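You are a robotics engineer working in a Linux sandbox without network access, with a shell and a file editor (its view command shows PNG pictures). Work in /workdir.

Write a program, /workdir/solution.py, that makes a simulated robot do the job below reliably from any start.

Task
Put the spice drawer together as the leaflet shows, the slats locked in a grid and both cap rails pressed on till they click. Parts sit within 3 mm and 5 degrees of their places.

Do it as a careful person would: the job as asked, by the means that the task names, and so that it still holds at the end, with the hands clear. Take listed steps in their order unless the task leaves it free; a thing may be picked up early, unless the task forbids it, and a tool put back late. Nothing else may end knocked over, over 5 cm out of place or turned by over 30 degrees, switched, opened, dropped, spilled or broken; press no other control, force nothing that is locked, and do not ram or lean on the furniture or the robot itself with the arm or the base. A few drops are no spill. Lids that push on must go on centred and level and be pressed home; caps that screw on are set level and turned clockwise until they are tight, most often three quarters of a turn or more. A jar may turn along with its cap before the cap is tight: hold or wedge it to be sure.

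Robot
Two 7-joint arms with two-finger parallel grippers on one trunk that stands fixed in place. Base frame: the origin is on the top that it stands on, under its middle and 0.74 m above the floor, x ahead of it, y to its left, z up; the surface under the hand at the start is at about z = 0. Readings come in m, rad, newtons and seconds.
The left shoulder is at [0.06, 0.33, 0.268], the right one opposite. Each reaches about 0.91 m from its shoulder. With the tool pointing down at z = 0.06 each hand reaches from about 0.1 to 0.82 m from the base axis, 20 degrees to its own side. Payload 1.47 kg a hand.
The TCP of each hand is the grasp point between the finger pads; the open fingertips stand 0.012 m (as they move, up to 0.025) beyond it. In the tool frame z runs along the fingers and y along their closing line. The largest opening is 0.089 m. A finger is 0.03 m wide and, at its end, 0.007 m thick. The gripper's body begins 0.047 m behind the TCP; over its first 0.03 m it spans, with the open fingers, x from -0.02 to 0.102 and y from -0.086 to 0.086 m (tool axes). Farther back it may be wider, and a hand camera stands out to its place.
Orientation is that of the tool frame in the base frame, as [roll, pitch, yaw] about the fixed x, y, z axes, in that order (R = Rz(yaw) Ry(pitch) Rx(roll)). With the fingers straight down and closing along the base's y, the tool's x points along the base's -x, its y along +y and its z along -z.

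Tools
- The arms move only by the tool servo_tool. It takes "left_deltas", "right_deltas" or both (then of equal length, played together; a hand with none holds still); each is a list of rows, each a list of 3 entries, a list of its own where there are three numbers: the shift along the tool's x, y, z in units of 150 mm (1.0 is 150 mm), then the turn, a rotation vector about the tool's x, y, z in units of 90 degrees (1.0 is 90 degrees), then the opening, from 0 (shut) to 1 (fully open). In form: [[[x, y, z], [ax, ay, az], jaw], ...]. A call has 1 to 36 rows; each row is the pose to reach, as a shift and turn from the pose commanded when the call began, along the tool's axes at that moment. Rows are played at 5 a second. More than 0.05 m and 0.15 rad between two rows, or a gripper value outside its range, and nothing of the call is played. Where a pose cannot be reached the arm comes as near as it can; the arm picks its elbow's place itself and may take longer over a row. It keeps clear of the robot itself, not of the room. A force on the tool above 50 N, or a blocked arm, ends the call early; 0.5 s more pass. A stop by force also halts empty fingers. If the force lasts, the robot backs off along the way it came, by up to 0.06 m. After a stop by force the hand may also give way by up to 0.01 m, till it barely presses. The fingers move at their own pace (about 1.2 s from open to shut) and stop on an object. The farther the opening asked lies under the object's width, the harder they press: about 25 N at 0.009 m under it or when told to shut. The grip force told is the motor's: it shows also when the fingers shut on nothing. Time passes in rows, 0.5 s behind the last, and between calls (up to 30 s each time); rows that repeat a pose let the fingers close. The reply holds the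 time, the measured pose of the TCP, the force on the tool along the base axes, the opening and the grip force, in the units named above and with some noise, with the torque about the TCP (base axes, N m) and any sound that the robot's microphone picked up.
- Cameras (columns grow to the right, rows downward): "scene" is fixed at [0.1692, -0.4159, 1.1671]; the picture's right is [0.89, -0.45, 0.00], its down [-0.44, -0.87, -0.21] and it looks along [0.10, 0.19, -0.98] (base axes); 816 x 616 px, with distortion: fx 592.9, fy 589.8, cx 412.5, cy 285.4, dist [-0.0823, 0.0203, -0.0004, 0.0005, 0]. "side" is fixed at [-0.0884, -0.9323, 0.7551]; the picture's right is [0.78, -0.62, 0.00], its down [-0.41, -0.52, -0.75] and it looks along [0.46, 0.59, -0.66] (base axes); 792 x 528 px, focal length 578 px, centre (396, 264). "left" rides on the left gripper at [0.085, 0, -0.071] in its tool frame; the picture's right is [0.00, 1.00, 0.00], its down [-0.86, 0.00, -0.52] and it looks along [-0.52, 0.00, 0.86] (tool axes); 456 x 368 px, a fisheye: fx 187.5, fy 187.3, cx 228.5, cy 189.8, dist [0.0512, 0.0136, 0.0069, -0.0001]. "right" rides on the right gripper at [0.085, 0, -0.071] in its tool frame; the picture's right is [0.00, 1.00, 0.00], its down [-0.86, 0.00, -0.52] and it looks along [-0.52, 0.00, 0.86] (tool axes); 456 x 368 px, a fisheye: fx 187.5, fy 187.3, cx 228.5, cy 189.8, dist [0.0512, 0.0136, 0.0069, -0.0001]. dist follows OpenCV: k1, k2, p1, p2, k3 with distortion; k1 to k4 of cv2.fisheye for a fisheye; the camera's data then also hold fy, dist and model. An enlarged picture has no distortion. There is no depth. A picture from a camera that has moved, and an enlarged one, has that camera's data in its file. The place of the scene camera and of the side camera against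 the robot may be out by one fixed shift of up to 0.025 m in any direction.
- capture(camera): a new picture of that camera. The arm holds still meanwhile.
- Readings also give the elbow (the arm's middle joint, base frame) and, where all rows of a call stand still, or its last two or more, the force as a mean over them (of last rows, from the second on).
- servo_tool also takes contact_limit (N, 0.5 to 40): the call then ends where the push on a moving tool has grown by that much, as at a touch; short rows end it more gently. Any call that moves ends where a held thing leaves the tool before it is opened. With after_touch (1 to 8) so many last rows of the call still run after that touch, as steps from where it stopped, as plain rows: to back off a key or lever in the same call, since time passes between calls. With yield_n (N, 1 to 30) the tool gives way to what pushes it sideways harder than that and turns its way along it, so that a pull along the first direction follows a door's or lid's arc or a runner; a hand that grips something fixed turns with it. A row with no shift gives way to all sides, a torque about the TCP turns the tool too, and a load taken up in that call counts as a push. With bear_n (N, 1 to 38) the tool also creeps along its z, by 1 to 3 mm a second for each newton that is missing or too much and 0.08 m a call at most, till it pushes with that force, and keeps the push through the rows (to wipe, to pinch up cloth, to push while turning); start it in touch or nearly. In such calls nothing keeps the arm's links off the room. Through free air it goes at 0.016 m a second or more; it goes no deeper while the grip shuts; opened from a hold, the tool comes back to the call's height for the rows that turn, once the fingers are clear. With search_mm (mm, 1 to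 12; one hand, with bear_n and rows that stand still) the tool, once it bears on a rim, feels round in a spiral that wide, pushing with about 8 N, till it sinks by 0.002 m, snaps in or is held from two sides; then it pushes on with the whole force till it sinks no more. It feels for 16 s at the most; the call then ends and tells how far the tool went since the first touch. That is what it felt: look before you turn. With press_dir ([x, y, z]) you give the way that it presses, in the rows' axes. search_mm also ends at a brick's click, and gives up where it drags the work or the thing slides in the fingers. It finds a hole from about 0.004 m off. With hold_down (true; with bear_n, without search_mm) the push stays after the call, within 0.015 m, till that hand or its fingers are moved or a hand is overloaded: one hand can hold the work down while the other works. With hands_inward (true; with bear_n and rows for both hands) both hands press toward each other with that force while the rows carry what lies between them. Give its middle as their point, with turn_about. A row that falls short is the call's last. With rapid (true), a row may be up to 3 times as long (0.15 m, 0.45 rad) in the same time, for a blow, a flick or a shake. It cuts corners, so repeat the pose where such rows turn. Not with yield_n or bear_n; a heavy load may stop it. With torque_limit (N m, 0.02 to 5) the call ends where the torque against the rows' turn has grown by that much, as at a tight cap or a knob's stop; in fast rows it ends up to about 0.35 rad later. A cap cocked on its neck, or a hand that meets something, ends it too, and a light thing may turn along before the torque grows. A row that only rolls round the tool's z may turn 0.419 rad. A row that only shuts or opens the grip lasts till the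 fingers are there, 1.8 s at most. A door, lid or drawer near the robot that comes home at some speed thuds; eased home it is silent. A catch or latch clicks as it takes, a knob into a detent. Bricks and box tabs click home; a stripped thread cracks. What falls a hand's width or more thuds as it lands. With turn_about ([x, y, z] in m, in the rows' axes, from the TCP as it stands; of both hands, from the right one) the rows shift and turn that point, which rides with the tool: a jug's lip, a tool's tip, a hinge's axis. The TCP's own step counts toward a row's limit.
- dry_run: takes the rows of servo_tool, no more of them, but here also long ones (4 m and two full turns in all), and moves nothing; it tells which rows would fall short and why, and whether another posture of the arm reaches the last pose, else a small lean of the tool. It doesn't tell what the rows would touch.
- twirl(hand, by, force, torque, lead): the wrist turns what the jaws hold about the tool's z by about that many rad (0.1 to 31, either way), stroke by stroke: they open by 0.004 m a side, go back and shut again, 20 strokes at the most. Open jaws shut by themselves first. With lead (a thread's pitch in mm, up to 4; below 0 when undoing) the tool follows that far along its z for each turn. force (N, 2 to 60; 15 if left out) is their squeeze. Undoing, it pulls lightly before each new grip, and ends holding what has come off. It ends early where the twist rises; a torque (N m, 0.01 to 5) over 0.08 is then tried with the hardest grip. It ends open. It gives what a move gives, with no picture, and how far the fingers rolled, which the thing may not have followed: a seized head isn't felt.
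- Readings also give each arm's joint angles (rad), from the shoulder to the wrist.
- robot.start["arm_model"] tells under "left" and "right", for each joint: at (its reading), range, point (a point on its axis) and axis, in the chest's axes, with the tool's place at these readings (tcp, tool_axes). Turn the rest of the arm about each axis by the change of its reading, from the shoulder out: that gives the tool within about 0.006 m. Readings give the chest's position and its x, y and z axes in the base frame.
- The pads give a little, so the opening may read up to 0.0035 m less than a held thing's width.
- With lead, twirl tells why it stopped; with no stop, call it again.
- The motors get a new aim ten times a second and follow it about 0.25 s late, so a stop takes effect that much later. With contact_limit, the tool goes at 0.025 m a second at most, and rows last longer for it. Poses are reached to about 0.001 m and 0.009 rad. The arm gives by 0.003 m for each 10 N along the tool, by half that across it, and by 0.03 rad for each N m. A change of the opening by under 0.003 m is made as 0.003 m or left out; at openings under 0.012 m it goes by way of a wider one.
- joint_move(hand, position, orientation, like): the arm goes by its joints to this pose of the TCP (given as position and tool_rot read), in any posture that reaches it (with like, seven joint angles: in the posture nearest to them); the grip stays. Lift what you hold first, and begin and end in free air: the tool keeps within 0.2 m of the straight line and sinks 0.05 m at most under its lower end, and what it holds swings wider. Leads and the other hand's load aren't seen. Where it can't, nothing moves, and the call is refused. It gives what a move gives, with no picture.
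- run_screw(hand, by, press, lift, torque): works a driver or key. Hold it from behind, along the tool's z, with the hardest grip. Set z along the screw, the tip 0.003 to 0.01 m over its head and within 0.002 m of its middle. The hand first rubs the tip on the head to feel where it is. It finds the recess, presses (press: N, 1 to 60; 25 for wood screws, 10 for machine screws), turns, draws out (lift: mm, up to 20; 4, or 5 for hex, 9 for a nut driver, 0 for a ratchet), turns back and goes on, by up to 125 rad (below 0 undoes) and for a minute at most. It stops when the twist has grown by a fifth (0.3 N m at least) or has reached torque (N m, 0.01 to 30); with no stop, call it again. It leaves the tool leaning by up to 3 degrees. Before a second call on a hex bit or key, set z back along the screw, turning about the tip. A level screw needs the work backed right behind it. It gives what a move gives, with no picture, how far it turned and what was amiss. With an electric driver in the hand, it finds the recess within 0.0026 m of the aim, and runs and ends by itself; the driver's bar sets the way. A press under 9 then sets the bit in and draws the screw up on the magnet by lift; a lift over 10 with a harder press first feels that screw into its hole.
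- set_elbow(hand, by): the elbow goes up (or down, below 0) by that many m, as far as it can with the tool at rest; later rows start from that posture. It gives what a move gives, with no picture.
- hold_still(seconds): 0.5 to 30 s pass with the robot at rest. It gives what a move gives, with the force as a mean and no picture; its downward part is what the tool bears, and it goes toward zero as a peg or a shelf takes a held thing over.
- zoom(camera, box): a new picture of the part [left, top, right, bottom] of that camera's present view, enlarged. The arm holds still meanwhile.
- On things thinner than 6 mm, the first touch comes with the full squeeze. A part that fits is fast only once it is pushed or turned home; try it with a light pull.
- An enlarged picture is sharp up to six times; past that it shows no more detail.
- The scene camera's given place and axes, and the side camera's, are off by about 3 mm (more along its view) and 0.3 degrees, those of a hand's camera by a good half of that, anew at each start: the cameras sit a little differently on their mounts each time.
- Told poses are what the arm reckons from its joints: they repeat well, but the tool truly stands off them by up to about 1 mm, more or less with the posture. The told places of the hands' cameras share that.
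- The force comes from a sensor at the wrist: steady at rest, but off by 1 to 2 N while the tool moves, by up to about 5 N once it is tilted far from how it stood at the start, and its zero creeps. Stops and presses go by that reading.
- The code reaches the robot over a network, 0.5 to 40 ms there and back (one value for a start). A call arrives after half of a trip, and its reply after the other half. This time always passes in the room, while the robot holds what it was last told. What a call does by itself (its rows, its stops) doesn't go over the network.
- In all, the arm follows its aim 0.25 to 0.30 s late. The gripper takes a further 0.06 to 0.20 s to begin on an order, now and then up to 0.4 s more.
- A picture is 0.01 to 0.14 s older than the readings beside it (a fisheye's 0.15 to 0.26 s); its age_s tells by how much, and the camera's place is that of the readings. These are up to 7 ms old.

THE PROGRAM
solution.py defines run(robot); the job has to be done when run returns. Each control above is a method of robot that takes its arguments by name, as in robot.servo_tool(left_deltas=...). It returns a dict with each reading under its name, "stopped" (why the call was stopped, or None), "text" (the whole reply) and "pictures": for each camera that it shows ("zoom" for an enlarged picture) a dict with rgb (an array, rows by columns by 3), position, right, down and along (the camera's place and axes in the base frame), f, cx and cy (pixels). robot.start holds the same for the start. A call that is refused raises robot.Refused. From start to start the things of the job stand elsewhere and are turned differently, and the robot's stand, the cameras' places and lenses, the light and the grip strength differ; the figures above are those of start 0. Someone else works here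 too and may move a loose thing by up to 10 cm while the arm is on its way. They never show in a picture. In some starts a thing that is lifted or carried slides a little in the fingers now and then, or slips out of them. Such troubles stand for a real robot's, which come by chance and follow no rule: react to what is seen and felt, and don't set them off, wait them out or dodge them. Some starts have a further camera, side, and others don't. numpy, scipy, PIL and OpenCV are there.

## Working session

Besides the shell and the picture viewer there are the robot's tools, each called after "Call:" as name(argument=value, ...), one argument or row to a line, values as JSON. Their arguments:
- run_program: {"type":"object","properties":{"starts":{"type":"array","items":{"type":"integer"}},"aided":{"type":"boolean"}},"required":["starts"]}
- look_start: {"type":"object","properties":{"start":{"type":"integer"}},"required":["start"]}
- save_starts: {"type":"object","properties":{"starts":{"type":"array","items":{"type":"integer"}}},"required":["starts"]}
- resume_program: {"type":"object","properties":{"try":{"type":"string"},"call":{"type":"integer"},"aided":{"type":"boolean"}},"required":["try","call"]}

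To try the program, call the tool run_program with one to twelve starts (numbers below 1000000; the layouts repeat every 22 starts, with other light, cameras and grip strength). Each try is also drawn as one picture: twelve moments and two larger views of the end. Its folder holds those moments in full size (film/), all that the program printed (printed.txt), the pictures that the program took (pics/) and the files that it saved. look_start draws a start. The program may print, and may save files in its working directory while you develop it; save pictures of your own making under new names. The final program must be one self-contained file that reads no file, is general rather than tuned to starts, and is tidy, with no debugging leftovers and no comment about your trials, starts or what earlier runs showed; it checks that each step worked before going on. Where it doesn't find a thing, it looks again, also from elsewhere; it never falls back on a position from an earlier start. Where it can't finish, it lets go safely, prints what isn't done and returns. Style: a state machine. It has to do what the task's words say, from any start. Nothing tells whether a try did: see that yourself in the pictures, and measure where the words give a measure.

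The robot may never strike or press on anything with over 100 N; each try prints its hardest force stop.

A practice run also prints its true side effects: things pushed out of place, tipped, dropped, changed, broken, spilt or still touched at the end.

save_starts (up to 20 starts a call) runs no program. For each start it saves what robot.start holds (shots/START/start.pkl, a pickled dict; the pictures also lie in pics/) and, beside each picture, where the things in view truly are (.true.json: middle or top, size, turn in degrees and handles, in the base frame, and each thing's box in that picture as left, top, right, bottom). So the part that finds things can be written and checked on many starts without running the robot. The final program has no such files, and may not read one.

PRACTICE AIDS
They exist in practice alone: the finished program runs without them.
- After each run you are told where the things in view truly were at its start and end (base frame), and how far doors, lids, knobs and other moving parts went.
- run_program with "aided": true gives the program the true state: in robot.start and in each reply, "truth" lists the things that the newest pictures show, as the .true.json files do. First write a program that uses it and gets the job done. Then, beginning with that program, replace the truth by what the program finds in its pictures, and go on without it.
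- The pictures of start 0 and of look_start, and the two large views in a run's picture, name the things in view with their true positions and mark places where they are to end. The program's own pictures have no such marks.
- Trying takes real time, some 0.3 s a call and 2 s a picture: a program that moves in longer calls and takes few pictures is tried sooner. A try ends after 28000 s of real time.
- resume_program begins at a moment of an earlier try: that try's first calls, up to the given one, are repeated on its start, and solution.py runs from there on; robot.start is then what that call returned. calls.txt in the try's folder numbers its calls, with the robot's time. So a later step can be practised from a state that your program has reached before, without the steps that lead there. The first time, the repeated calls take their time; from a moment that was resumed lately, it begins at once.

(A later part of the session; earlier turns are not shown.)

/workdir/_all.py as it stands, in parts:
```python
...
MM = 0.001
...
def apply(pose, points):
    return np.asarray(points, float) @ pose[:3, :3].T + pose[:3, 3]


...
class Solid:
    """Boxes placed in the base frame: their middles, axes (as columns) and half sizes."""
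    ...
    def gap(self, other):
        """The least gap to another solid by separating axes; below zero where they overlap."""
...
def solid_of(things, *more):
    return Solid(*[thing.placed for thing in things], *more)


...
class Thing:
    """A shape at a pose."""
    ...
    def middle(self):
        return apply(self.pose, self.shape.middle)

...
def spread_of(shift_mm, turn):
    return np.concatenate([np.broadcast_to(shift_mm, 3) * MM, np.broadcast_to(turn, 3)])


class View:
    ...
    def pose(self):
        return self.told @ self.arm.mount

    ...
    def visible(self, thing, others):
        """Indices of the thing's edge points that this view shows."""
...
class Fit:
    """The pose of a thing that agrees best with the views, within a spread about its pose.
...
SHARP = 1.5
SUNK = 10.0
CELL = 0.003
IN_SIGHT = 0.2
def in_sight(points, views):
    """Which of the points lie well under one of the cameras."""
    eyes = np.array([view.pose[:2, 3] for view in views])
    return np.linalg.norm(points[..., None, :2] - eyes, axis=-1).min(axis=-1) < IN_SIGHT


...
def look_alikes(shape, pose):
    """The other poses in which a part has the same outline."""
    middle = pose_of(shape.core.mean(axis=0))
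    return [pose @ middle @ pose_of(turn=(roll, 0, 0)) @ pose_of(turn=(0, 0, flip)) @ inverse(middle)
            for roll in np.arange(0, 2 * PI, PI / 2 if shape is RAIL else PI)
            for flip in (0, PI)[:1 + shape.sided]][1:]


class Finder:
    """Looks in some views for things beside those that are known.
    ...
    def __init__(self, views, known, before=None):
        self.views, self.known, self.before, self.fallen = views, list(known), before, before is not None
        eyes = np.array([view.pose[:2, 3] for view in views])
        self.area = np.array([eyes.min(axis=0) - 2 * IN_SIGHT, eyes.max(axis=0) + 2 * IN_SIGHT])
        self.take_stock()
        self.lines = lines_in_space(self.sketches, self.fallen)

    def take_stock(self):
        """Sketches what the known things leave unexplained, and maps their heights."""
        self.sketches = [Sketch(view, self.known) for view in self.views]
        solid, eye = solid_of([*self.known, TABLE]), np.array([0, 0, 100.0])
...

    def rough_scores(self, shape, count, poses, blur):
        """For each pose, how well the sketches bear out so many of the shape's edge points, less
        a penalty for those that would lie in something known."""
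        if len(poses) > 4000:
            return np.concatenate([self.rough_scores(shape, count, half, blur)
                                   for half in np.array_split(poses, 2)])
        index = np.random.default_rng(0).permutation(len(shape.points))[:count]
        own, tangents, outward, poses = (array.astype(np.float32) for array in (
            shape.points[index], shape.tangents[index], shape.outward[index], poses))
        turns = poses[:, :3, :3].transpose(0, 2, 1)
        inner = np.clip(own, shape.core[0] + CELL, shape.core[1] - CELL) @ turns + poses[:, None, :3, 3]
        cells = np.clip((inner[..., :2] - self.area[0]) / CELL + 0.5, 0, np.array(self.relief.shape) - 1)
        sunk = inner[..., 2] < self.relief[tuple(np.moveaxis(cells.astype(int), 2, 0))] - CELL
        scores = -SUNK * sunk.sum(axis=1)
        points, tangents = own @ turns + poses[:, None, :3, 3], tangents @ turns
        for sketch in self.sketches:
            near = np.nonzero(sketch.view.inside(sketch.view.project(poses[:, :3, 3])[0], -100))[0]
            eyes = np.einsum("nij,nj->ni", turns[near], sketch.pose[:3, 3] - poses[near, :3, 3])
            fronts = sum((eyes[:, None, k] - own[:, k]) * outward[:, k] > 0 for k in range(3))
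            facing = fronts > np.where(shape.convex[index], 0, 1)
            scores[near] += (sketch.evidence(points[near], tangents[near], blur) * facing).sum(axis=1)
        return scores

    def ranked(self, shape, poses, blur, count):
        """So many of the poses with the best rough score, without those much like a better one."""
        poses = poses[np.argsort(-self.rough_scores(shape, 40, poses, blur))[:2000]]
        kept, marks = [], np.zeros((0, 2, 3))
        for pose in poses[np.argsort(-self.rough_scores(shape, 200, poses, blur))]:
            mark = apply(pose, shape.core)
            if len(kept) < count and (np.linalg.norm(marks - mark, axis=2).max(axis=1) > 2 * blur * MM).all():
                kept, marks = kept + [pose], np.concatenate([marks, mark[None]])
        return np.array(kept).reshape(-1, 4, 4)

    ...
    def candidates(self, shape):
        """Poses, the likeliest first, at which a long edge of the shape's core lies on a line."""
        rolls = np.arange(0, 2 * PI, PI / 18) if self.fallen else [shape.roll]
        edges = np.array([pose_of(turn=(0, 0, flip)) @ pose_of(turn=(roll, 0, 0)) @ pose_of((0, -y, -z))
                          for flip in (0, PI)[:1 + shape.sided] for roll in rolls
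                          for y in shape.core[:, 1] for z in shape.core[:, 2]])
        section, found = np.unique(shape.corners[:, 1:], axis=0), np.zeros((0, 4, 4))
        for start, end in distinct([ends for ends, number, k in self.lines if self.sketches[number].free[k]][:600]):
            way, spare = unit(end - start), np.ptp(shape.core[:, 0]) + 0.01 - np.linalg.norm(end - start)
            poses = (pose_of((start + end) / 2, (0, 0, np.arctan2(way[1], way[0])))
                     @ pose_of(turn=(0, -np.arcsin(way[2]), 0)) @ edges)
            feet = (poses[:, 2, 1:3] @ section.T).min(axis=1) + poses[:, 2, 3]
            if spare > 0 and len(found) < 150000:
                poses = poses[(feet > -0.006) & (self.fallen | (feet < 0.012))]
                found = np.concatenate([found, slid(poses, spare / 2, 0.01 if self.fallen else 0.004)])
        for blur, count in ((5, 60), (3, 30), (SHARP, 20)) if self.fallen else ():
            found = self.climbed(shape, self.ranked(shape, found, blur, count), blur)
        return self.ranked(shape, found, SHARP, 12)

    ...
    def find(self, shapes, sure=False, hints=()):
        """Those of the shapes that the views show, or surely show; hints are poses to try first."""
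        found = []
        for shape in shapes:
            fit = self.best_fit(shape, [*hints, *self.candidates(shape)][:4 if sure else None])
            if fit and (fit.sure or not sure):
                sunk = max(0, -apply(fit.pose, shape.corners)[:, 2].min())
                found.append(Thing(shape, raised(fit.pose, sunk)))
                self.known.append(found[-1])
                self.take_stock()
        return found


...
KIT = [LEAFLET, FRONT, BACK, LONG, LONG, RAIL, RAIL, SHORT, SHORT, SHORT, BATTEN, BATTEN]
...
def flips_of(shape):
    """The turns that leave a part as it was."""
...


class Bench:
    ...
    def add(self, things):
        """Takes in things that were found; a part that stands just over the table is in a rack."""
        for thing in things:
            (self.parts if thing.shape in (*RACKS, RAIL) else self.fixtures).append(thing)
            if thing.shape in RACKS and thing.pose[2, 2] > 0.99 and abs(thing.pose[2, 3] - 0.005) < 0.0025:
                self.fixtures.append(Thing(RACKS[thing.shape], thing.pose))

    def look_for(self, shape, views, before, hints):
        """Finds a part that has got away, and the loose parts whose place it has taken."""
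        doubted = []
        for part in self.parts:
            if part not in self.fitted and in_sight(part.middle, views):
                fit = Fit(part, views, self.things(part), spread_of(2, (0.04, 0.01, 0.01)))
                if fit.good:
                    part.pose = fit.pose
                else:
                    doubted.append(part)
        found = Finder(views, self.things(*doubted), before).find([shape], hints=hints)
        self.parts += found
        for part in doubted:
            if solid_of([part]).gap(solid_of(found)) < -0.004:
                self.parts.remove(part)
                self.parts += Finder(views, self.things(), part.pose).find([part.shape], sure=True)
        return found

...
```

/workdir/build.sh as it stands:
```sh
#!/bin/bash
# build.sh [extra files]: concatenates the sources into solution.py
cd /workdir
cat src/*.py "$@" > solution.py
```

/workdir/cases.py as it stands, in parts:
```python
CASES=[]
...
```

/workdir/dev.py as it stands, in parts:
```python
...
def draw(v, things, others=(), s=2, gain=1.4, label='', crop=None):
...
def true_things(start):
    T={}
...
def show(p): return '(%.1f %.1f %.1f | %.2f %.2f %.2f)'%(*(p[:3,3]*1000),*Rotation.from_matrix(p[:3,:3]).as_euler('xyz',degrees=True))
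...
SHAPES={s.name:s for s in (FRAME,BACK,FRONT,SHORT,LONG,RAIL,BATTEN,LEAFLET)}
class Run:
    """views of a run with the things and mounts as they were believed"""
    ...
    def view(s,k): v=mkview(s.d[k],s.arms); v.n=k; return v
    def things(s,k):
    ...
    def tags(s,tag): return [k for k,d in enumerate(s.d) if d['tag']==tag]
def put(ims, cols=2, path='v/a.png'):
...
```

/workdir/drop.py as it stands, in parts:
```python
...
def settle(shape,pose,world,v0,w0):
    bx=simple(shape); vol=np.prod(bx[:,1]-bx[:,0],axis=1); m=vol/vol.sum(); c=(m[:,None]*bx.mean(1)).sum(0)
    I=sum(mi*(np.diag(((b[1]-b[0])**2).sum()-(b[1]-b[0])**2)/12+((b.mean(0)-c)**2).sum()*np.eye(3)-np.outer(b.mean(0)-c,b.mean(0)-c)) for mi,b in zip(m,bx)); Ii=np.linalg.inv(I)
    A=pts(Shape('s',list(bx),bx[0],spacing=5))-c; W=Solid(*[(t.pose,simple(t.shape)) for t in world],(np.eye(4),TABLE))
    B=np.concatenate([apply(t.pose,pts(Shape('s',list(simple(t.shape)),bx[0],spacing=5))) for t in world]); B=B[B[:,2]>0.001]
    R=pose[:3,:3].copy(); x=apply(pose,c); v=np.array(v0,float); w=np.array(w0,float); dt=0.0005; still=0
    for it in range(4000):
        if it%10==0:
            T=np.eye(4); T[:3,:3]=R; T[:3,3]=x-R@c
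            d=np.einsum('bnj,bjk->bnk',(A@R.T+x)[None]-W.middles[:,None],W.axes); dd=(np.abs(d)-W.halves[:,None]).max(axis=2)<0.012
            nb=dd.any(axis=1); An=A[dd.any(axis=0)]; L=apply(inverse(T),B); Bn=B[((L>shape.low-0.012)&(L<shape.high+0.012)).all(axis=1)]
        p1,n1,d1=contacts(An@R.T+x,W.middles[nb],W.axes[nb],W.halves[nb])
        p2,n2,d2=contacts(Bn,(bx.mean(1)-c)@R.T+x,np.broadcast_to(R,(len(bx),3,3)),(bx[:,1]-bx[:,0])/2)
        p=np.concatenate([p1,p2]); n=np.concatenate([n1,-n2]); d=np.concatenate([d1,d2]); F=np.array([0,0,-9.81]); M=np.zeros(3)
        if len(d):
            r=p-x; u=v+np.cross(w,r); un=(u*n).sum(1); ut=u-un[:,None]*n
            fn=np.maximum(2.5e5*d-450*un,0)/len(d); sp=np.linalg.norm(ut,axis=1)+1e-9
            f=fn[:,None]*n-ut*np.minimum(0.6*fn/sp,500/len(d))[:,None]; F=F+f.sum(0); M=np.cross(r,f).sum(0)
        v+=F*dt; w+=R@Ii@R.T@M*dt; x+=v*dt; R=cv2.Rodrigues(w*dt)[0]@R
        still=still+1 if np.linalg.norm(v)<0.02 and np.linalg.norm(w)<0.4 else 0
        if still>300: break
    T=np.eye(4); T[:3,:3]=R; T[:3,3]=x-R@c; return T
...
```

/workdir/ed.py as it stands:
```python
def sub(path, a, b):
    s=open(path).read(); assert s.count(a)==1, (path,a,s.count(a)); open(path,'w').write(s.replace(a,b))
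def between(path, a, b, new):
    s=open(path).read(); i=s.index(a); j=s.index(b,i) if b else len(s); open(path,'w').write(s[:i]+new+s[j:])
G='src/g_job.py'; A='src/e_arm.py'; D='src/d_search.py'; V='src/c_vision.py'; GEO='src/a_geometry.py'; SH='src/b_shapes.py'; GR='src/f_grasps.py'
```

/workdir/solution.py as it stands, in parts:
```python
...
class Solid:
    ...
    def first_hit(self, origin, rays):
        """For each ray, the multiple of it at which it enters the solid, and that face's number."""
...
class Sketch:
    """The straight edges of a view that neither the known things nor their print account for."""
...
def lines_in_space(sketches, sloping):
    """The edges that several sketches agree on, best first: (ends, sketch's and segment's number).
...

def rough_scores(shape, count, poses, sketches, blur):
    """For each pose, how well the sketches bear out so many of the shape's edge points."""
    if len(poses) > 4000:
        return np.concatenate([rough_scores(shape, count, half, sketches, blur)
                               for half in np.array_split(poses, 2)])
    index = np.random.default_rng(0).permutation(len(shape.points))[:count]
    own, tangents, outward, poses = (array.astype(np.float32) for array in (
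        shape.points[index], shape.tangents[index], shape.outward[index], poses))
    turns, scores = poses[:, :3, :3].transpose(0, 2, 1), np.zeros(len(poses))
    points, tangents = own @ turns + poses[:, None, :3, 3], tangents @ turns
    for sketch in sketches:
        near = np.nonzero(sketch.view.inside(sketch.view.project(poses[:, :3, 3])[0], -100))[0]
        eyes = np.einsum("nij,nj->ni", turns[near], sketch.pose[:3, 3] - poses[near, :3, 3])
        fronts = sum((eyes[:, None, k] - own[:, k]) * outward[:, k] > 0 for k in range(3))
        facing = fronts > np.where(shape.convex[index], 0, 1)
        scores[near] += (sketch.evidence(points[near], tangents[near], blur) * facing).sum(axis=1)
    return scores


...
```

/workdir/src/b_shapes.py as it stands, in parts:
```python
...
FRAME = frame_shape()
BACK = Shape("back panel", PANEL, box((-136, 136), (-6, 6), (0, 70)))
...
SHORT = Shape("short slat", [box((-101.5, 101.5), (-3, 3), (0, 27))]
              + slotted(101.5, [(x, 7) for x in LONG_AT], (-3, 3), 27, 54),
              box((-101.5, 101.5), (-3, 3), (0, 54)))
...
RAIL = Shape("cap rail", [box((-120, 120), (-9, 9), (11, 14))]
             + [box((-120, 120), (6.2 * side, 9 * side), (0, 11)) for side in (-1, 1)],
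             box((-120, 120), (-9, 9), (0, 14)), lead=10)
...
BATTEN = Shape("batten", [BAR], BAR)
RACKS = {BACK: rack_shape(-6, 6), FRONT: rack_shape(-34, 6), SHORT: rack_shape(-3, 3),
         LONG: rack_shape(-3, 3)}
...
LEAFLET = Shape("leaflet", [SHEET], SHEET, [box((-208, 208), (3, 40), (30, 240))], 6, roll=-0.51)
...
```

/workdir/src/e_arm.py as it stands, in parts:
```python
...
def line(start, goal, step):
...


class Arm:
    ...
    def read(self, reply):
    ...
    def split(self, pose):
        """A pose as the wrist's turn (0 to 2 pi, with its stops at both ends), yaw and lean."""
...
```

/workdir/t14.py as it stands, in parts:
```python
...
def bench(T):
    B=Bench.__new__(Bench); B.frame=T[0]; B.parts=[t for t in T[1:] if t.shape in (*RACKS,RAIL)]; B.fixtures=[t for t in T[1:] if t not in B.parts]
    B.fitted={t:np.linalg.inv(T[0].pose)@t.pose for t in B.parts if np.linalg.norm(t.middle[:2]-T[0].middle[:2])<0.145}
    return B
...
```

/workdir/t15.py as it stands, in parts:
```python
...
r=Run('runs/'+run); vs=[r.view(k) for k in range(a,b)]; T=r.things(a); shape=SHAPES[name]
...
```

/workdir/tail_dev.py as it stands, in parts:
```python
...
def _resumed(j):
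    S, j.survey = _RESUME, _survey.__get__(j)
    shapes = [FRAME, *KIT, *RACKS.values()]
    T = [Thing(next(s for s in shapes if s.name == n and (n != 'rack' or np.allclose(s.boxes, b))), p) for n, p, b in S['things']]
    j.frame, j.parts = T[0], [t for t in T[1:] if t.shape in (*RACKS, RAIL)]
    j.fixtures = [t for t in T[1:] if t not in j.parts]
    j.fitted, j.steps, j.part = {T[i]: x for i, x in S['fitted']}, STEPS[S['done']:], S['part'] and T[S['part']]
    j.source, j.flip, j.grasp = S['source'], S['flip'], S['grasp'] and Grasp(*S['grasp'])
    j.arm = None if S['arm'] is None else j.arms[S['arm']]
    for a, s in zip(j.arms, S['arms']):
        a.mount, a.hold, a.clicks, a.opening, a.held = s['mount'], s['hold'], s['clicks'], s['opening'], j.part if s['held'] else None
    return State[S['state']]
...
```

```bash
cd /workdir && sed -i 's/,(np.eye(4),TABLE))/,TABLE.placed)/' drop.py && python t15.py 21 330.1 6.3 23 -32.25 0.16 179.9 > /tmp/a.txt & cd /workdir; python t15.py 24 330.1 6.3 23 -32.25 0.16 179.9 > /tmp/b.txt; wait; cat /tmp/a.txt /tmp/b.txt; python - <<'EOF'
from dev import *
from cases import CASES
run,a,b,name,mid=CASES[38]; r=Run('runs/'+run); vs=[r.view(k) for k in range(a,b)]; T=r.things(a)
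p=np.eye(4); p[:3,3]=(0.4026,0.0944,0.0255); p[:3,:3]=Rotation.from_euler('xyz',(34.08,-2.24,178.29),degrees=True).as_matrix()
for t in T:
    g=Solid((p,BACK.boxes)).gap(solid_of([t]))
    if g<0.003: print(t.shape.name,show(t.pose),g)
put([draw(v,[Thing(BACK,p)]+[t for t in T if t.shape in (LEAFLET,SHORT)],T)[:700] for v in vs[1:5:2]],2)
EOF
```

```text
true (330.3 5.6 24.3 | -32.53 0.46 -179.96) 0.721636955940107 0.6800421623718343 1400 368.411839802268
blur 5 153638 in-nearest 4 n 60 true score 155 top [226. 225. 225. 222. 222.] [337.  62.  59.  51. 340.] nearest 47 40 score 197
blur 3 60 in-nearest 42 n 30 true score 124 top [179. 176. 173. 169. 169.] [56. 61. 55. 59. 59.] nearest 13 42 score 151
blur 1.5 30 in-nearest 40 n 20 true score 89 top [100.  94.  90.  84.  81.] [59. 56. 61. 62. 57.] nearest 17 49 score 49
blur 1.5 20 in-nearest 49 n 12 true score 89 top [104.  98.  96.  94.  88.] [59. 60. 62. 56. 55.] nearest 4 55 score 88
(329.8 27.9 90.3 | -171.12 -3.84 -179.79)
(321.5 26.8 91.3 | -172.34 1.26 179.99)
(320.0 27.1 89.3 | -171.35 3.17 -179.68)
true (330.5 5.5 24.2 | -32.45 0.26 -179.98) 0.7199536823850571 0.6900311106787779 1571 411.6060776348449
blur 5 154752 in-nearest 3 n 60 true score 164 top [273. 259. 253. 249. 243.] [52. 52. 57. 52. 49.] nearest 36 48 score 218
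blur 3 60 in-nearest 42 n 30 true score 145 top [206. 199. 192. 190. 183.] [ 86.  80. 108.  65.  61.] nearest 29 50 score 155
blur 1.5 30 in-nearest 50 n 20 true score 120 top [94. 93. 90. 89. 87.] [ 83. 109.  93.  76. 107.] nearest 16 57 score 48
blur 1.5 20 in-nearest 56 n 12 true score 120 top [98. 96. 94. 91. 88.] [ 77. 108.  93.  82. 109.] nearest 11 60 score 70
(317.0 15.1 102.5 | -175.32 14.93 -179.04)
(319.7 16.5 115.4 | -174.75 23.93 -176.45)
(295.9 14.6 103.0 | -175.37 18.51 -178.05)
leaflet (493.9 -73.7 3.9 | -29.82 0.01 -87.89) -0.03863310661434926
rack (329.0 77.1 4.9 | 0.48 0.10 -0.13) -0.00036741391409860456
rack (328.8 124.7 5.7 | 0.04 -0.09 179.87) 9.534852889466969e-05
short slat (328.8 124.7 5.7 | 0.04 -0.09 179.87) -0.0028129345196823007
```

View /workdir/v/a.png

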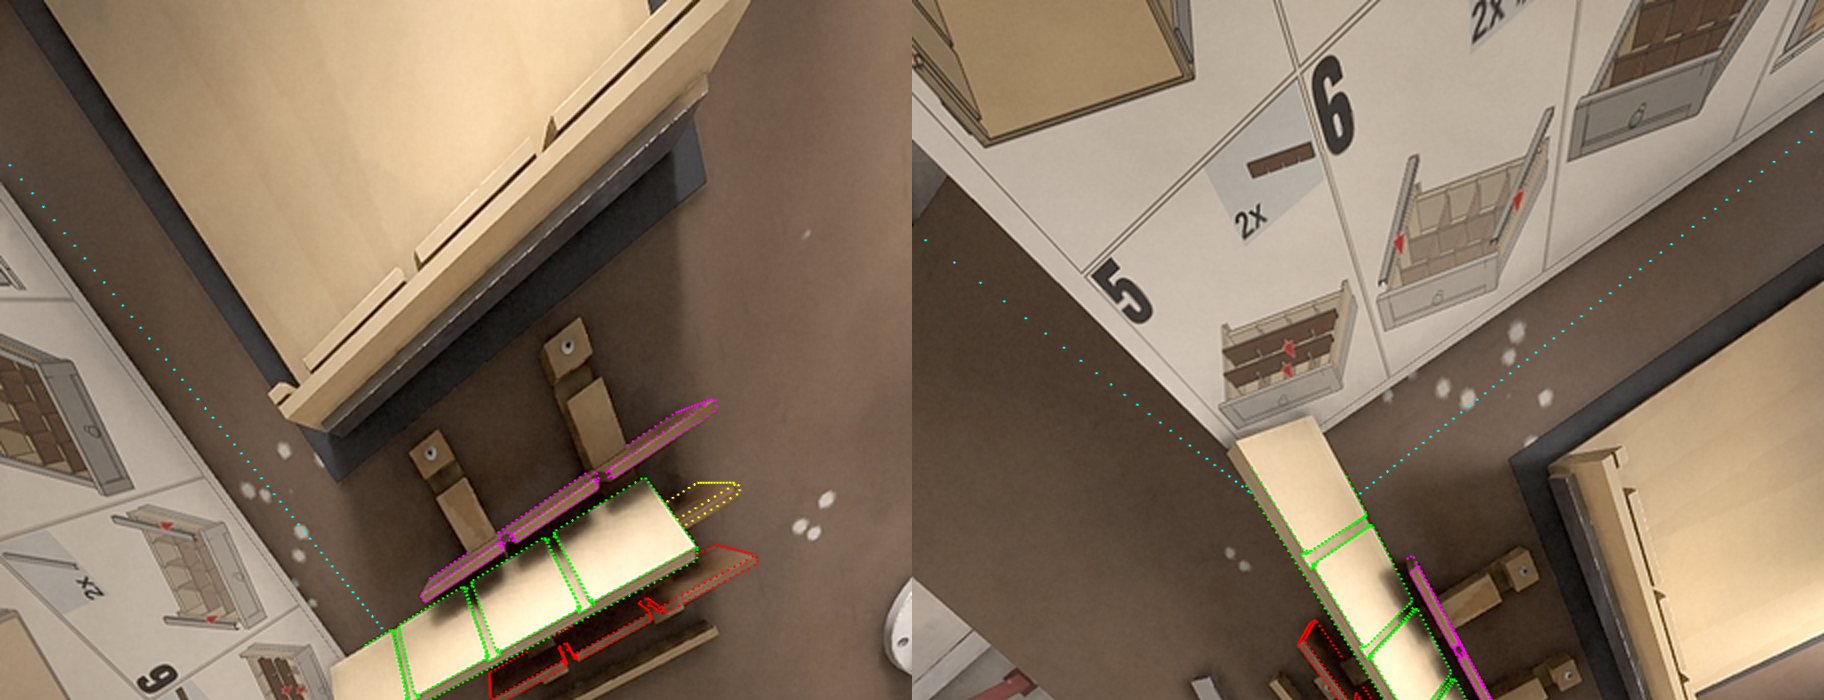

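```bash
cd /workdir && ls runs/024_start9; grep -n "leaflet" runs/024_start9/log.txt | cut -c1-200 | head; python - <<'EOF'
from dev import *
for run in ('024_start9','024_start11'):
    r=Run('runs/'+run); n=len(r.d)
    for a in list(range(14,n-7,8))[:6]+[n-7]:
        vs=[r.view(k) for k in range(a,a+7)]; T=r.things(max(a,23)); L=next(t for t in T if t.shape is LEAFLET)
        f=Fit(L,vs,[t for t in T if t is not L],spread_of(2,(0.02,0.01,0.01))); print(run,a,show(f.pose),'%.2f %.2f %d'%(f.support,f.end_support,f.seen))
print([t for t in true_things(9) if 'leaflet' in t['name']][:1])
EOF
sed -n 135,150p runs/024_start9/log.txt | cut -c1-250
```

```text
calls.txt
data.pkl
film
film.png
log.txt
pics
printed.txt
solution.py
states.pkl
6:    fit leaflet v0-13 (493.9 -73.7 3.9 | -29.82 0.01 -87.89) step [  0.5  -0.1   0.5 -10.4  -0.    0.5] sup 0.87 end 0.88 n 1278 ev 670
024_start9 14 (495.6 -73.8 1.6 | -28.75 -0.03 -87.95) 0.89 0.86 504
024_start9 22 (494.2 -73.1 4.1 | -29.64 0.02 -87.98) 0.91 0.96 668
024_start9 30 (494.4 -73.8 3.7 | -29.56 -0.10 -87.99) 0.94 0.93 724
024_start9 38 (501.2 -73.4 5.2 | -28.42 0.47 -87.87) 0.31 0.41 931
024_start9 46 (498.9 -74.2 2.2 | -28.52 0.38 -87.71) 0.19 0.27 712
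024_start9 54 (504.5 -71.5 -0.1 | -26.62 0.21 -88.49) 0.25 0.24 652
024_start9 87 (503.1 -69.0 4.0 | -27.12 0.78 -88.88) 0.39 0.53 556
024_start11 14 (501.7 -236.9 2.8 | -28.91 0.11 -88.29) 0.85 0.77 504
024_start11 22 (500.0 -237.3 5.8 | -29.51 -0.02 -88.40) 0.92 0.91 686
024_start11 30 (501.1 -237.3 4.4 | -29.56 0.08 -88.29) 0.90 0.93 323
024_start11 38 (500.6 -237.0 5.2 | -29.74 -0.15 -88.35) 0.68 0.82 582
024_start11 46 (500.6 -237.4 4.9 | -29.82 0.08 -88.30) 0.95 0.96 272
024_start11 54 (500.9 -236.8 4.7 | -29.53 -0.05 -88.31) 0.92 0.94 499
024_start11 205 (492.1 -237.2 6.4 | -31.79 0.08 -89.87) 0.43 0.13 847
[{'name': 'drawer leaflet', 'centre': [0.59, -0.069, 0.133], 'size': [0.42, 0.193, 0.265], 'yaw': -88.0, 'tilt': 0, 'foot_top_z': [0.0, 0.265], 'box': [31, 119, 339, 302]}]
    no reach right ['(156.4 -57.0 87.9 | -139.51 0.17 0.35)', '(156.0 -18.0 42.3 | -139.51 0.17 0.35)']
    dry: right hand would fall short: row 3 (row 3: the arm would meet the robot's body; short by 0.041 m and 0.279 rad; another posture of the arm reaches the last pose)
    no reach right ['(151.4 -57.0 88.0 | -139.51 0.17 0.35)', '(151.0 -18.0 42.3 | -139.51 0.17 0.35)']
    dry: right hand would fall short: row 5, 6, 7, 8 (row 5: the arm would meet the robot's body; short by 0.01 m and 1.606 rad; another posture of the arm reaches the last pose)
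    no reach right ['(156.4 -57.0 87.9 | 139.51 -0.17 -179.65)', '(156.0 -18.0 42.3 | 139.51 -0.17 -179.65)']
    dry: right hand would fall short: row 5, 6, 7, 8 (row 5: the arm would meet the robot's body; short by 0.01 m and 1.623 rad; another posture of the arm reaches the last pose)
    no reach right ['(151.4 -57.0 88.0 | 139.51 -0.17 -179.65)', '(151.0 -18.0 42.3 | 139.51 -0.17 -179.65)']
    fit back panel v37-37 (281.5 -32.4 5.7 | 51.01 0.07 -179.84) step [-0.4  0.1 -0.1 26.2  0.2 -5.5] sup 0.64 end 0.51 n 165 ev 47
PICK [the back panel] call 170 t=325 cpu=68
      0.0 [-0.6   1.4  -2.3   0.08  0.08  0.18]
    grasp right q 0 along 70 open 36 w 12.1 (70.0 0.0 75.6 | 180.00 0.00 180.00)
RESTAGE [the back panel] call 176 t=334 cpu=68
LOCATE [the back panel] call 182 t=358 cpu=70
    ** Blocked ['(280.1 560.2 329.6 | 179.91 0.00 0.00)', '(339.3 130.8 322.3 | 151.60 0.00 0.29)']
RECOVER [the back panel] call 183 t=360 cpu=70
SEARCH [the back panel] call 185 t=362 cpu=70
```

```bash
cd /workdir && cat > t19.py <<'EOF'
"""candidate-stage benchmark: t19.py odd|even VAR=VAL,... ..."""
from dev import *
import dev
from cases import CASES
TR={0:(328.2,22.1,21.7,49.65,-0.13,179.91),3:(345.2,25.4,24.3,49.31,2.23,-177.25),9:(328.2,-3.7,28.4,89.52,0.02,178.92),12:(361.1,-29.9,5.1,49.8,0.21,179.83),14:(328.7,-504,9.7,-67.17,-0.54,1.4),18:(332,-467.2,42,78.97,0,-1.05),
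 19:(330.3,5.8,24,-32.4,0,180),21:(330.3,5.8,24,-32.4,0,180),22:(330.3,5.8,24,-32.4,0,180),24:(330.3,5.8,24,-32.4,0,180),25:(330.3,5.8,24,-32.4,0,180),26:(330.3,5.8,24,-32.4,0,180),32:(352.4,11,34.3,-125.28,0.3,179.79),33:(258.6,-623,1,0,0,-20)}
C=[(*CASES[n][:4],t) for n,t in TR.items()]
C+=[('024_start11',37,44,'front',(399.9,-186.0,60.7,-87.66,21.21,133.2)),('024_start11',51,58,'short slat',(296.4,-234.4,47.1,0,-22.37,-179.34)),('024_start11',90,97,'long slat',(401.6,-342.5,77.3,-133.94,17.37,-153.67)),
('024_start11',105,112,'long slat',(284.1,-172.3,76.2,90.67,7.92,-89.85)),('024_start2',80,87,'short slat',(310.5,-183.4,5.8,2.8,-3.3,179.56)),('024_start2',103,110,'long slat',(334.9,-383.0,12.5,-27.04,0,179.91)),('024_start2',117,124,'long slat',(252.3,-381.0,14.4,-63.44,6.75,179.28)),('024_start2',162,169,'long slat',(352.4,11,34.3,-125.28,0.3,179.79))]
cur=None
for n,(run,a,b,name,x) in enumerate(C):
    if n%2!=(sys.argv[1]=='odd'): continue
    if cur!=run: r=Run('runs/'+run); cur=run
    vs=[r.view(k) for k in range(a,b)]; T=r.things(a); shape=SHAPES[name]
    p=np.eye(4); p[:3,3]=np.array(x[:3])*MM; p[:3,:3]=Rotation.from_euler('xyz',x[3:],degrees=True).as_matrix()
    F=Finder(vs,T,p); out=[]
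    for var in sys.argv[2:]:
        for kv in var.split(','): k,v=kv.split('='); setattr(dev,k,float(v))
        P=F.candidates(shape)
        e=np.min([np.linalg.norm((shape.core@P[:,:3,:3].transpose(0,2,1)+P[:,None,:3,3])-apply(t,shape.core),axis=2).max(axis=1) for t in [p]+look_alikes(shape,p)],axis=0)*1000
        k=np.nonzero(e<10)[0]; s=F.rough_scores(shape,200,P,SHARP)
        out.append('rank %d x%.2f'%(k[0],s[k[0]]/max(s[e>20].max(initial=1),1)) if len(k) else 'MISS %.0f   '%e.min())
    print(n,run,a,name[:5],' | '.join(out),flush=True)
EOF
python - <<'EOF'
from ed import *
sub(D,'''            facing = fronts > np.where(shape.convex[index], 0, 1)
''','''            facing = np.where(shape.convex[index], fronts == 1, 0) + CREASE * (fronts == 2)
''')
sub(D,"SUNK = 10.0\n","CREASE, SUNK = 1.0, 10.0\n")
sub(G,'''            if part not in self.fitted and in_sight(part.middle, views):
                fit = Fit(part, views, self.things(part), spread_of(2, (0.04, 0.01, 0.01)))
                if fit.good:
                    part.pose = fit.pose
                else:
                    doubted.append(part)
''','''            if part not in self.fitted:
                fit = Fit(part, views, self.things(part), spread_of(2, (0.04, 0.01, 0.01)))
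                if fit.seen > 200 and fit.good:
                    part.pose = fit.pose
                elif fit.seen > 200:
                    doubted.append(part)
''')
sub(G,"(self.parts if thing.shape in (*RACKS, RAIL) else self.fixtures).append(thing)","(self.fixtures if thing.shape is BATTEN else self.parts).append(thing)")
for f in ('t14.py','t17.py','tail_dev.py'):
    s=open(f).read().replace("in (*RACKS,RAIL)]","in (*RACKS,RAIL,LEAFLET)]").replace("in (*RACKS, RAIL)]","in (*RACKS, RAIL, LEAFLET)]"); open(f,'w').write(s)
EOF
V="CREASE=1 CREASE=0.4 CREASE=0"; (timeout 570 python t19.py odd $V > /tmp/a.txt 2>&1 &  timeout 570 python t19.py even $V > /tmp/b.txt 2>&1; wait);  cat /tmp/a.txt /tmp/b.txt | sort -n
```

```text
0 023_start2 23 back  rank 0 x403.28 | rank 0 x308.97 | rank 0 x250.04
1 023_start7 23 back  rank 0 x341.82 | rank 0 x246.84 | rank 0 x193.07
2 023_start9 23 back  rank 0 x496.61 | rank 0 x362.82 | rank 0 x268.90
3 023_start6 23 back  rank 0 x1.30 | rank 0 x1.43 | rank 7 x0.90
4 023_start4 37 front rank 0 x1.29 | rank 0 x260.53 | rank 0 x253.10
5 017_start23 28 front rank 0 x1.24 | rank 0 x1.24 | rank 0 x247.85
6 024_start6 23 back  rank 0 x1.61 | rank 0 x171.40 | rank 0 x1.16
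7 024_start6 37 back  MISS 55    | rank 0 x1.10 | rank 0 x1.11
8 024_start6 44 back  rank 0 x1.36 | rank 0 x1.23 | rank 0 x1.23
9 024_start6 65 back  MISS 60    | rank 0 x1.30 | rank 0 x1.24
10 024_start6 72 back  rank 0 x1.45 | rank 0 x1.33 | rank 0 x1.32
11 024_start6 79 back  rank 0 x1.21 | rank 0 x1.48 | rank 0 x187.85
12 024_start2 148 long  rank 0 x1.16 | rank 0 x1.49 | MISS 50   
13 024_start2 177 cap r rank 0 x1.02 | rank 0 x1.01 | rank 4 x0.97
```

```bash
cd /workdir && sed -i 's/CREASE, SUNK = 1.0, 10.0/CREASE, SUNK = 0.4, 10.0/' src/d_search.py && sed -i 's/if n%2!=(sys.argv\[1\]==.odd.): continue/if n<int(sys.argv[1]): continue/' t19.py && (timeout 570 python t19.py 14 CREASE=0.4 > /tmp/a.txt 2>&1 &  timeout 570 python t11.py 024_start2 024_start4 024_start6 024_start7 024_start9 024_start11 017_start5 017_start15 017_start24 > /tmp/b.txt 2>&1; wait);  cat /tmp/a.txt /tmp/b.txt
```

```text
14 024_start11 37 front rank 0 x1.32
15 024_start11 51 short rank 1 x1.01
16 024_start11 90 long  rank 0 x1.19
17 024_start11 105 long  rank 0 x1.08
18 024_start2 80 short MISS 62   
19 024_start2 103 long  rank 1 x1.01
20 024_start2 117 long  rank 0 x1.08
21 024_start2 162 long  rank 0 x1.02
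024_start2 1 5 11 141 s [1 0 0 0 0 0 0 0 0 0 1 0] ['long slat']
024_start4 1 9 12 76 s [4 0 0 0 0 0 0 0 0 0 0 0 0] []
024_start6 1 10 12 45 s [3 0 0 0 0 0 0 0 0 0 0 0 1] []
024_start7 1 9 12 59 s [  2   0   0   0   0   0   0   0   0   0 628   0   1] []
024_start9 1 10 12 44 s [1 0 0 0 0 0 0 0 0 0 0 0 0] []
024_start11 1 9 12 59 s [2 0 0 0 0 0 0 0 0 0 0 0 0] []
017_start5 1 9 11 51 s [3 0 0 0 0 0 0 0 0 0 0 0] ['short slat']
017_start15 1 8 12 67 s [2 0 1 0 0 0 1 0 0 0 0 0 0] []
```

```bash
cd /workdir && cat > t20.py <<'EOF'
"""survey candidate ranks: t20.py RUN VARS..."""
from dev import *
import dev
name=sys.argv[1]
r=Run('runs/'+name); vs=[r.view(k) for k in range(14)]; T=r.things(r.tags('locate')[0]); K=[t for t in T if t.shape is FRAME]
for var in sys.argv[2:]:
    for kv in var.split(','): k,v=kv.split('='); setattr(dev,k,float(v))
    F=Finder(vs,K); out=[]; left=[t for t in T if t.shape in KIT]
    for shape in KIT[:-2]:
        P=F.candidates(shape); best=None
        for t in left:
            if t.shape is shape:
                e=np.min([np.linalg.norm((shape.core@P[:,:3,:3].transpose(0,2,1)+P[:,None,:3,3])-apply(t.pose@f,shape.core),axis=2).max(axis=1) for f in flips_of(shape)],axis=0)*1000
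                k=np.nonzero(e<8)[0]; c=(k[0] if len(k) else 99,e.min(),t)
                if best is None or c[:2]<best[:2]: best=c
        out.append('%s %s'%(shape.name[:2],best[0] if best[0]<99 else 'MISS(%.0f y%.0f)'%(best[1],best[2].middle[1]*1000))); left.remove(best[2]); F.known.append(best[2]); F.take_stock()
    print(name,var,' '.join(out),flush=True)
EOF
V="CREASE=0.4 CREASE=1 CREASE=1,SUNK=0"; (timeout 570 python t20.py 024_start2 $V > /tmp/a.txt 2>&1; timeout 270 python t20.py 017_start5 $V >> /tmp/a.txt 2>&1) &  timeout 570 python t20.py 024_start7 $V > /tmp/b.txt 2>&1; wait;  cat /tmp/a.txt /tmp/b.txt
```

```text
024_start2 CREASE=0.4 le 0 fr 0 ba 0 lo 0 lo MISS(608 y-433) ca 0 ca MISS(904 y-632) sh 0 sh 0 sh 0
024_start2 CREASE=1 le 0 fr 7 ba 0 lo 0 lo MISS(606 y-433) ca 0 ca MISS(904 y-632) sh 0 sh 0 sh 0
024_start2 CREASE=1,SUNK=0 le 0 fr 7 ba 0 lo 0 lo MISS(606 y-433) ca 0 ca MISS(904 y-632) sh 0 sh 0 sh 0
017_start5 CREASE=0.4 le 0 fr 0 ba 0 lo 0 lo 0 ca 0 ca 7 sh 0 sh 0 sh MISS(1080 y125)
017_start5 CREASE=1 le 0 fr 0 ba 0 lo 0 lo 0 ca 0 ca 0 sh 0 sh 0 sh 10
017_start5 CREASE=1,SUNK=0 le 0 fr 0 ba 0 lo 0 lo 0 ca 0 ca 0 sh 0 sh 0 sh 10
024_start7 CREASE=0.4 le 0 fr 0 ba 0 lo 0 lo 8 ca 0 ca 0 sh 0 sh 0 sh 0
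024_start7 CREASE=1 le 0 fr 0 ba 0 lo 0 lo 6 ca 0 ca 0 sh 0 sh 0 sh 0
024_start7 CREASE=1,SUNK=0 le 0 fr 0 ba 0 lo 0 lo 6 ca 0 ca 0 sh 0 sh 0 sh 0
```

```bash
cd /workdir && cat > t21.py <<'EOF'
from dev import *
name,sn,y=sys.argv[1],sys.argv[2],float(sys.argv[3]); shape=SHAPES[sn]
r=Run('runs/'+name); vs=[r.view(k) for k in range(14)]; T=r.things(r.tags('locate')[0])
t=min((t for t in T if t.shape is shape),key=lambda t:abs(t.middle[1]*1000-y)); K=[u for u in T if u is not t and u.shape in (FRAME,*KIT[:-2])]
F=Finder(vs,K); P=F.candidates(shape); s=F.rough_scores(shape,200,np.concatenate([[t.pose],P]),SHARP); print(name,'true',show(t.pose),s[0])
for p,x in zip(P,s[1:]): print('  ',show(p),'%.0f'%x)
f=Fit(t,vs,K,spread_of(1,0.005)); print(f.support,f.end_support,f.seen)
vv=sorted(vs,key=lambda v:-len(v.visible(t,K)))[:2]
ims=[]
for v in vv:
    im=draw(v,[],s=2); sk=F.sketches[vs.index(v)]
    for sg,fr in zip(v.segments,sk.free): cv2.line(im,tuple((2*sg[0]).astype(int)),tuple((2*sg[1]).astype(int)),(0,255,0) if fr else (0,0,255),1)
    ims.append(im)
put(ims,2,sys.argv[4])
EOF
python t21.py 024_start2 "long slat" -433 v/a.png > /tmp/a.txt & python t21.py 017_start5 "short slat" 125 v/b.png > /tmp/b.txt; wait; cat /tmp/a.txt /tmp/b.txt
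```

```text
024_start2 true (330.2 -433.0 4.3 | -0.49 0.00 -0.10) 185.06790636256338
   (315.3 -915.8 0.0 | 0.00 0.00 93.65) 204
   (315.0 -911.9 0.0 | 0.00 0.00 93.65) 202
   (314.8 -907.9 0.0 | 0.00 0.00 93.65) 198
   (273.2 -947.5 0.0 | 0.00 0.00 -90.24) 197
   (273.2 -943.5 0.0 | 0.00 0.00 -90.24) 197
   (273.2 -939.6 0.0 | 0.00 0.00 -90.24) 197
   (273.2 -935.6 0.0 | 0.00 0.00 -90.24) 196
   (273.2 -931.6 0.0 | 0.00 0.00 -90.24) 195
   (273.3 -907.9 0.0 | 0.00 0.00 -90.24) 194
   (314.5 -904.0 0.0 | 0.00 0.00 93.65) 194
   (273.3 -927.7 0.0 | 0.00 0.00 -90.24) 194
   (273.3 -923.7 0.0 | 0.00 0.00 -90.24) 193
0.538167916744297 0.4920991790103783 2070
017_start5 true (330.4 125.5 5.6 | -0.16 0.06 -179.86) 203.2083009071648
   (317.7 -890.9 0.0 | 0.00 0.00 92.88) 195
   (317.4 -883.2 0.0 | 0.00 0.00 92.88) 193
   (317.6 -887.1 0.0 | 0.00 0.00 92.88) 193
   (317.2 -879.4 0.0 | 0.00 0.00 92.88) 191
   (316.8 -871.8 0.0 | 0.00 0.00 92.88) 190
   (316.6 -868.0 0.0 | 0.00 0.00 92.88) 189
   (317.0 -875.6 0.0 | 0.00 0.00 92.88) 189
   (316.4 -864.1 0.0 | 0.00 0.00 92.88) 186
   (316.2 -860.3 0.0 | 0.00 0.00 92.88) 181
   (316.0 -856.5 0.0 | 0.00 0.00 92.88) 180
   (315.8 -852.7 0.0 | 0.00 0.00 92.88) 172
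   (311.8 -891.2 0.0 | 0.00 0.00 92.88) 166
0.6123020239907778 0.6391176053939941 1836
```

View /workdir/v/a.png

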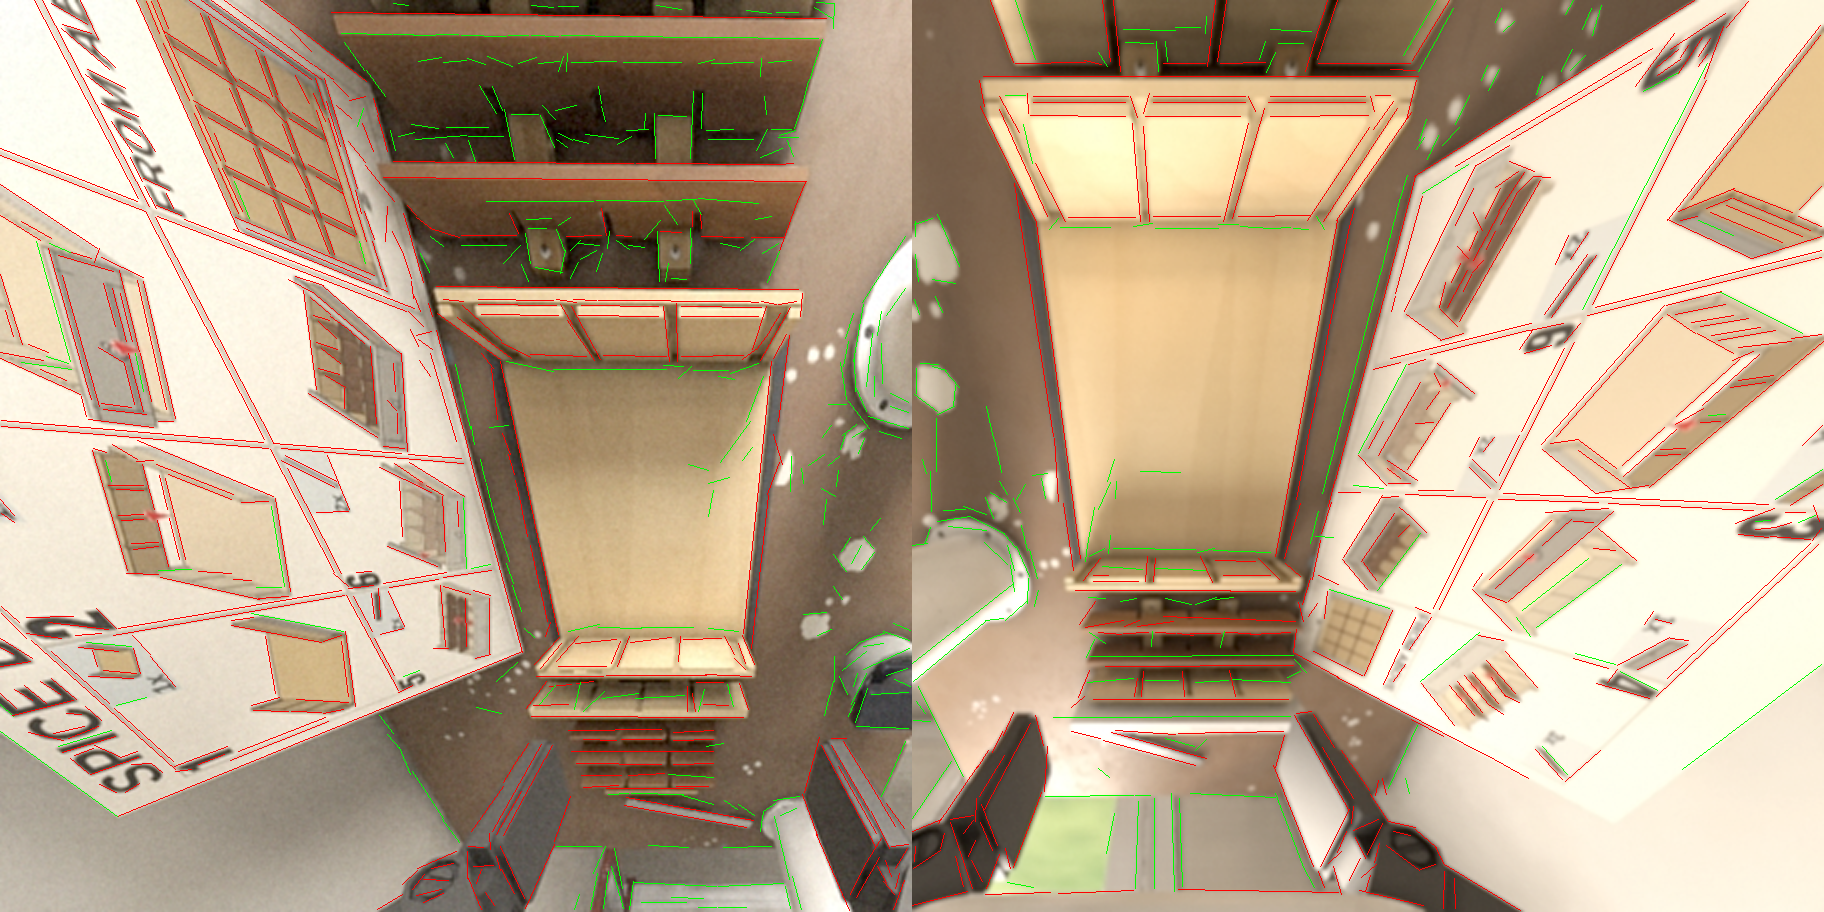

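```bash
cd /workdir && python - <<'EOF'
from ed import *
sub(D,'''            mark = apply(pose, shape.core)
            if len(kept) < count and (np.linalg.norm(marks - mark, axis=2).max(axis=1) > 2 * blur * MM).all():
''','''            mark = apply(pose, shape.core)
            apart = np.linalg.norm(marks - mark, axis=2).max(axis=1)
            if len(kept) < count and (apart > 2 * blur * MM).all() and (apart < 0.06).sum() < count / 4:
''')
sub(D,'''        for blur, count in ((5, 60)''','''        found = found[in_sight(found[:, :3, 3], self.views)]
        for blur, count in ((5, 60)''')
EOF
(timeout 575 python t11.py 024_start2 017_start5 024_start7 017_start23 017_start24 017_start26 017_start28 023_start4 > /tmp/a.txt 2>&1 &  timeout 575 python t11.py  024_start4 024_start6 024_start9 024_start11 017_start15 023_start2 023_start7 023_start6 > /tmp/b.txt 2>&1; wait);  cat /tmp/a.txt /tmp/b.txt
```

```text
024_start2 1 5 12 138 s [1 0 0 0 0 0 0 0 0 0 0 1 0] []
017_start5 1 10 12 77 s [3 0 0 0 0 0 0 0 0 0 0 0 0] []
024_start7 1 9 12 91 s [2 0 0 0 0 0 0 0 0 0 0 0 1] []
017_start23 1 9 12 86 s [3 0 0 0 0 0 0 0 0 0 0 0 0] []
017_start24 1 10 12 78 s [2 0 0 0 0 0 0 0 0 0 0 0 0] []
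024_start4 1 9 12 85 s [4 0 0 0 0 0 0 0 0 0 0 0 0] []
024_start6 1 10 12 74 s [3 0 0 0 0 0 0 0 0 0 0 0 1] []
024_start9 1 10 12 71 s [1 0 0 0 0 0 0 0 0 0 0 0 0] []
024_start11 1 10 12 74 s [2 0 0 0 0 0 0 0 0 0 0 0 0] []
017_start15 1 9 12 95 s [2 0 1 0 0 0 0 1 0 0 0 0 0] []
023_start2 1 5 12 125 s [1 0 0 0 1 1 0 0 0 0 0 0 0] []
```

```bash
cd /workdir && python - <<'EOF'
from ed import *
between(D,"        self.views, self.known, self.before, self.fallen","    def rough_scores",'''        self.views, self.known, self.before, self.fallen = views, [], before, before is not None
        eyes = np.array([view.pose[:2, 3] for view in views])
        self.origin, self.relief = eyes.min(axis=0) - 2 * IN_SIGHT, 0
        self.grid = [np.arange(*ends, CELL) for ends in zip(self.origin, eyes.max(axis=0) + 2 * IN_SIGHT)]
        self.take_in(known)
        self.lines = lines_in_space(self.sketches, self.fallen)

    def take_in(self, things):
        """Counts things as known: maps their heights and sketches what is left unexplained."""
        self.known += things
        self.sketches = [Sketch(view, self.known) for view in self.views]
        solid, eye, (xs, ys) = solid_of(things), np.array([0, 0, 100.0]), self.grid
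        shares = [solid.first_hit(eye, np.column_stack([x + 0 * ys, ys, 0 * ys]) - eye)[0] for x in xs]
        self.relief = np.maximum(eye[2] * (1 - np.array(shares)), self.relief)

''')
sub(D,"self.area[0]","self.origin")
sub(D,'''                self.known.append(found[-1])
                self.take_stock()
''','''                self.take_in(found[-1:])
''')
EOF
sed -i 's/F.known.append(best\[2\]); F.take_stock()/F.take_in([best[2]])/' t20.py; python t11.py 024_start6; ./build.sh tail_dev.py; python -c "import ast;ast.parse(open('solution.py').read())"
```

```text
024_start6 1 10 12 38 s [3 0 0 0 0 0 0 0 0 0 0 0 1] []
```

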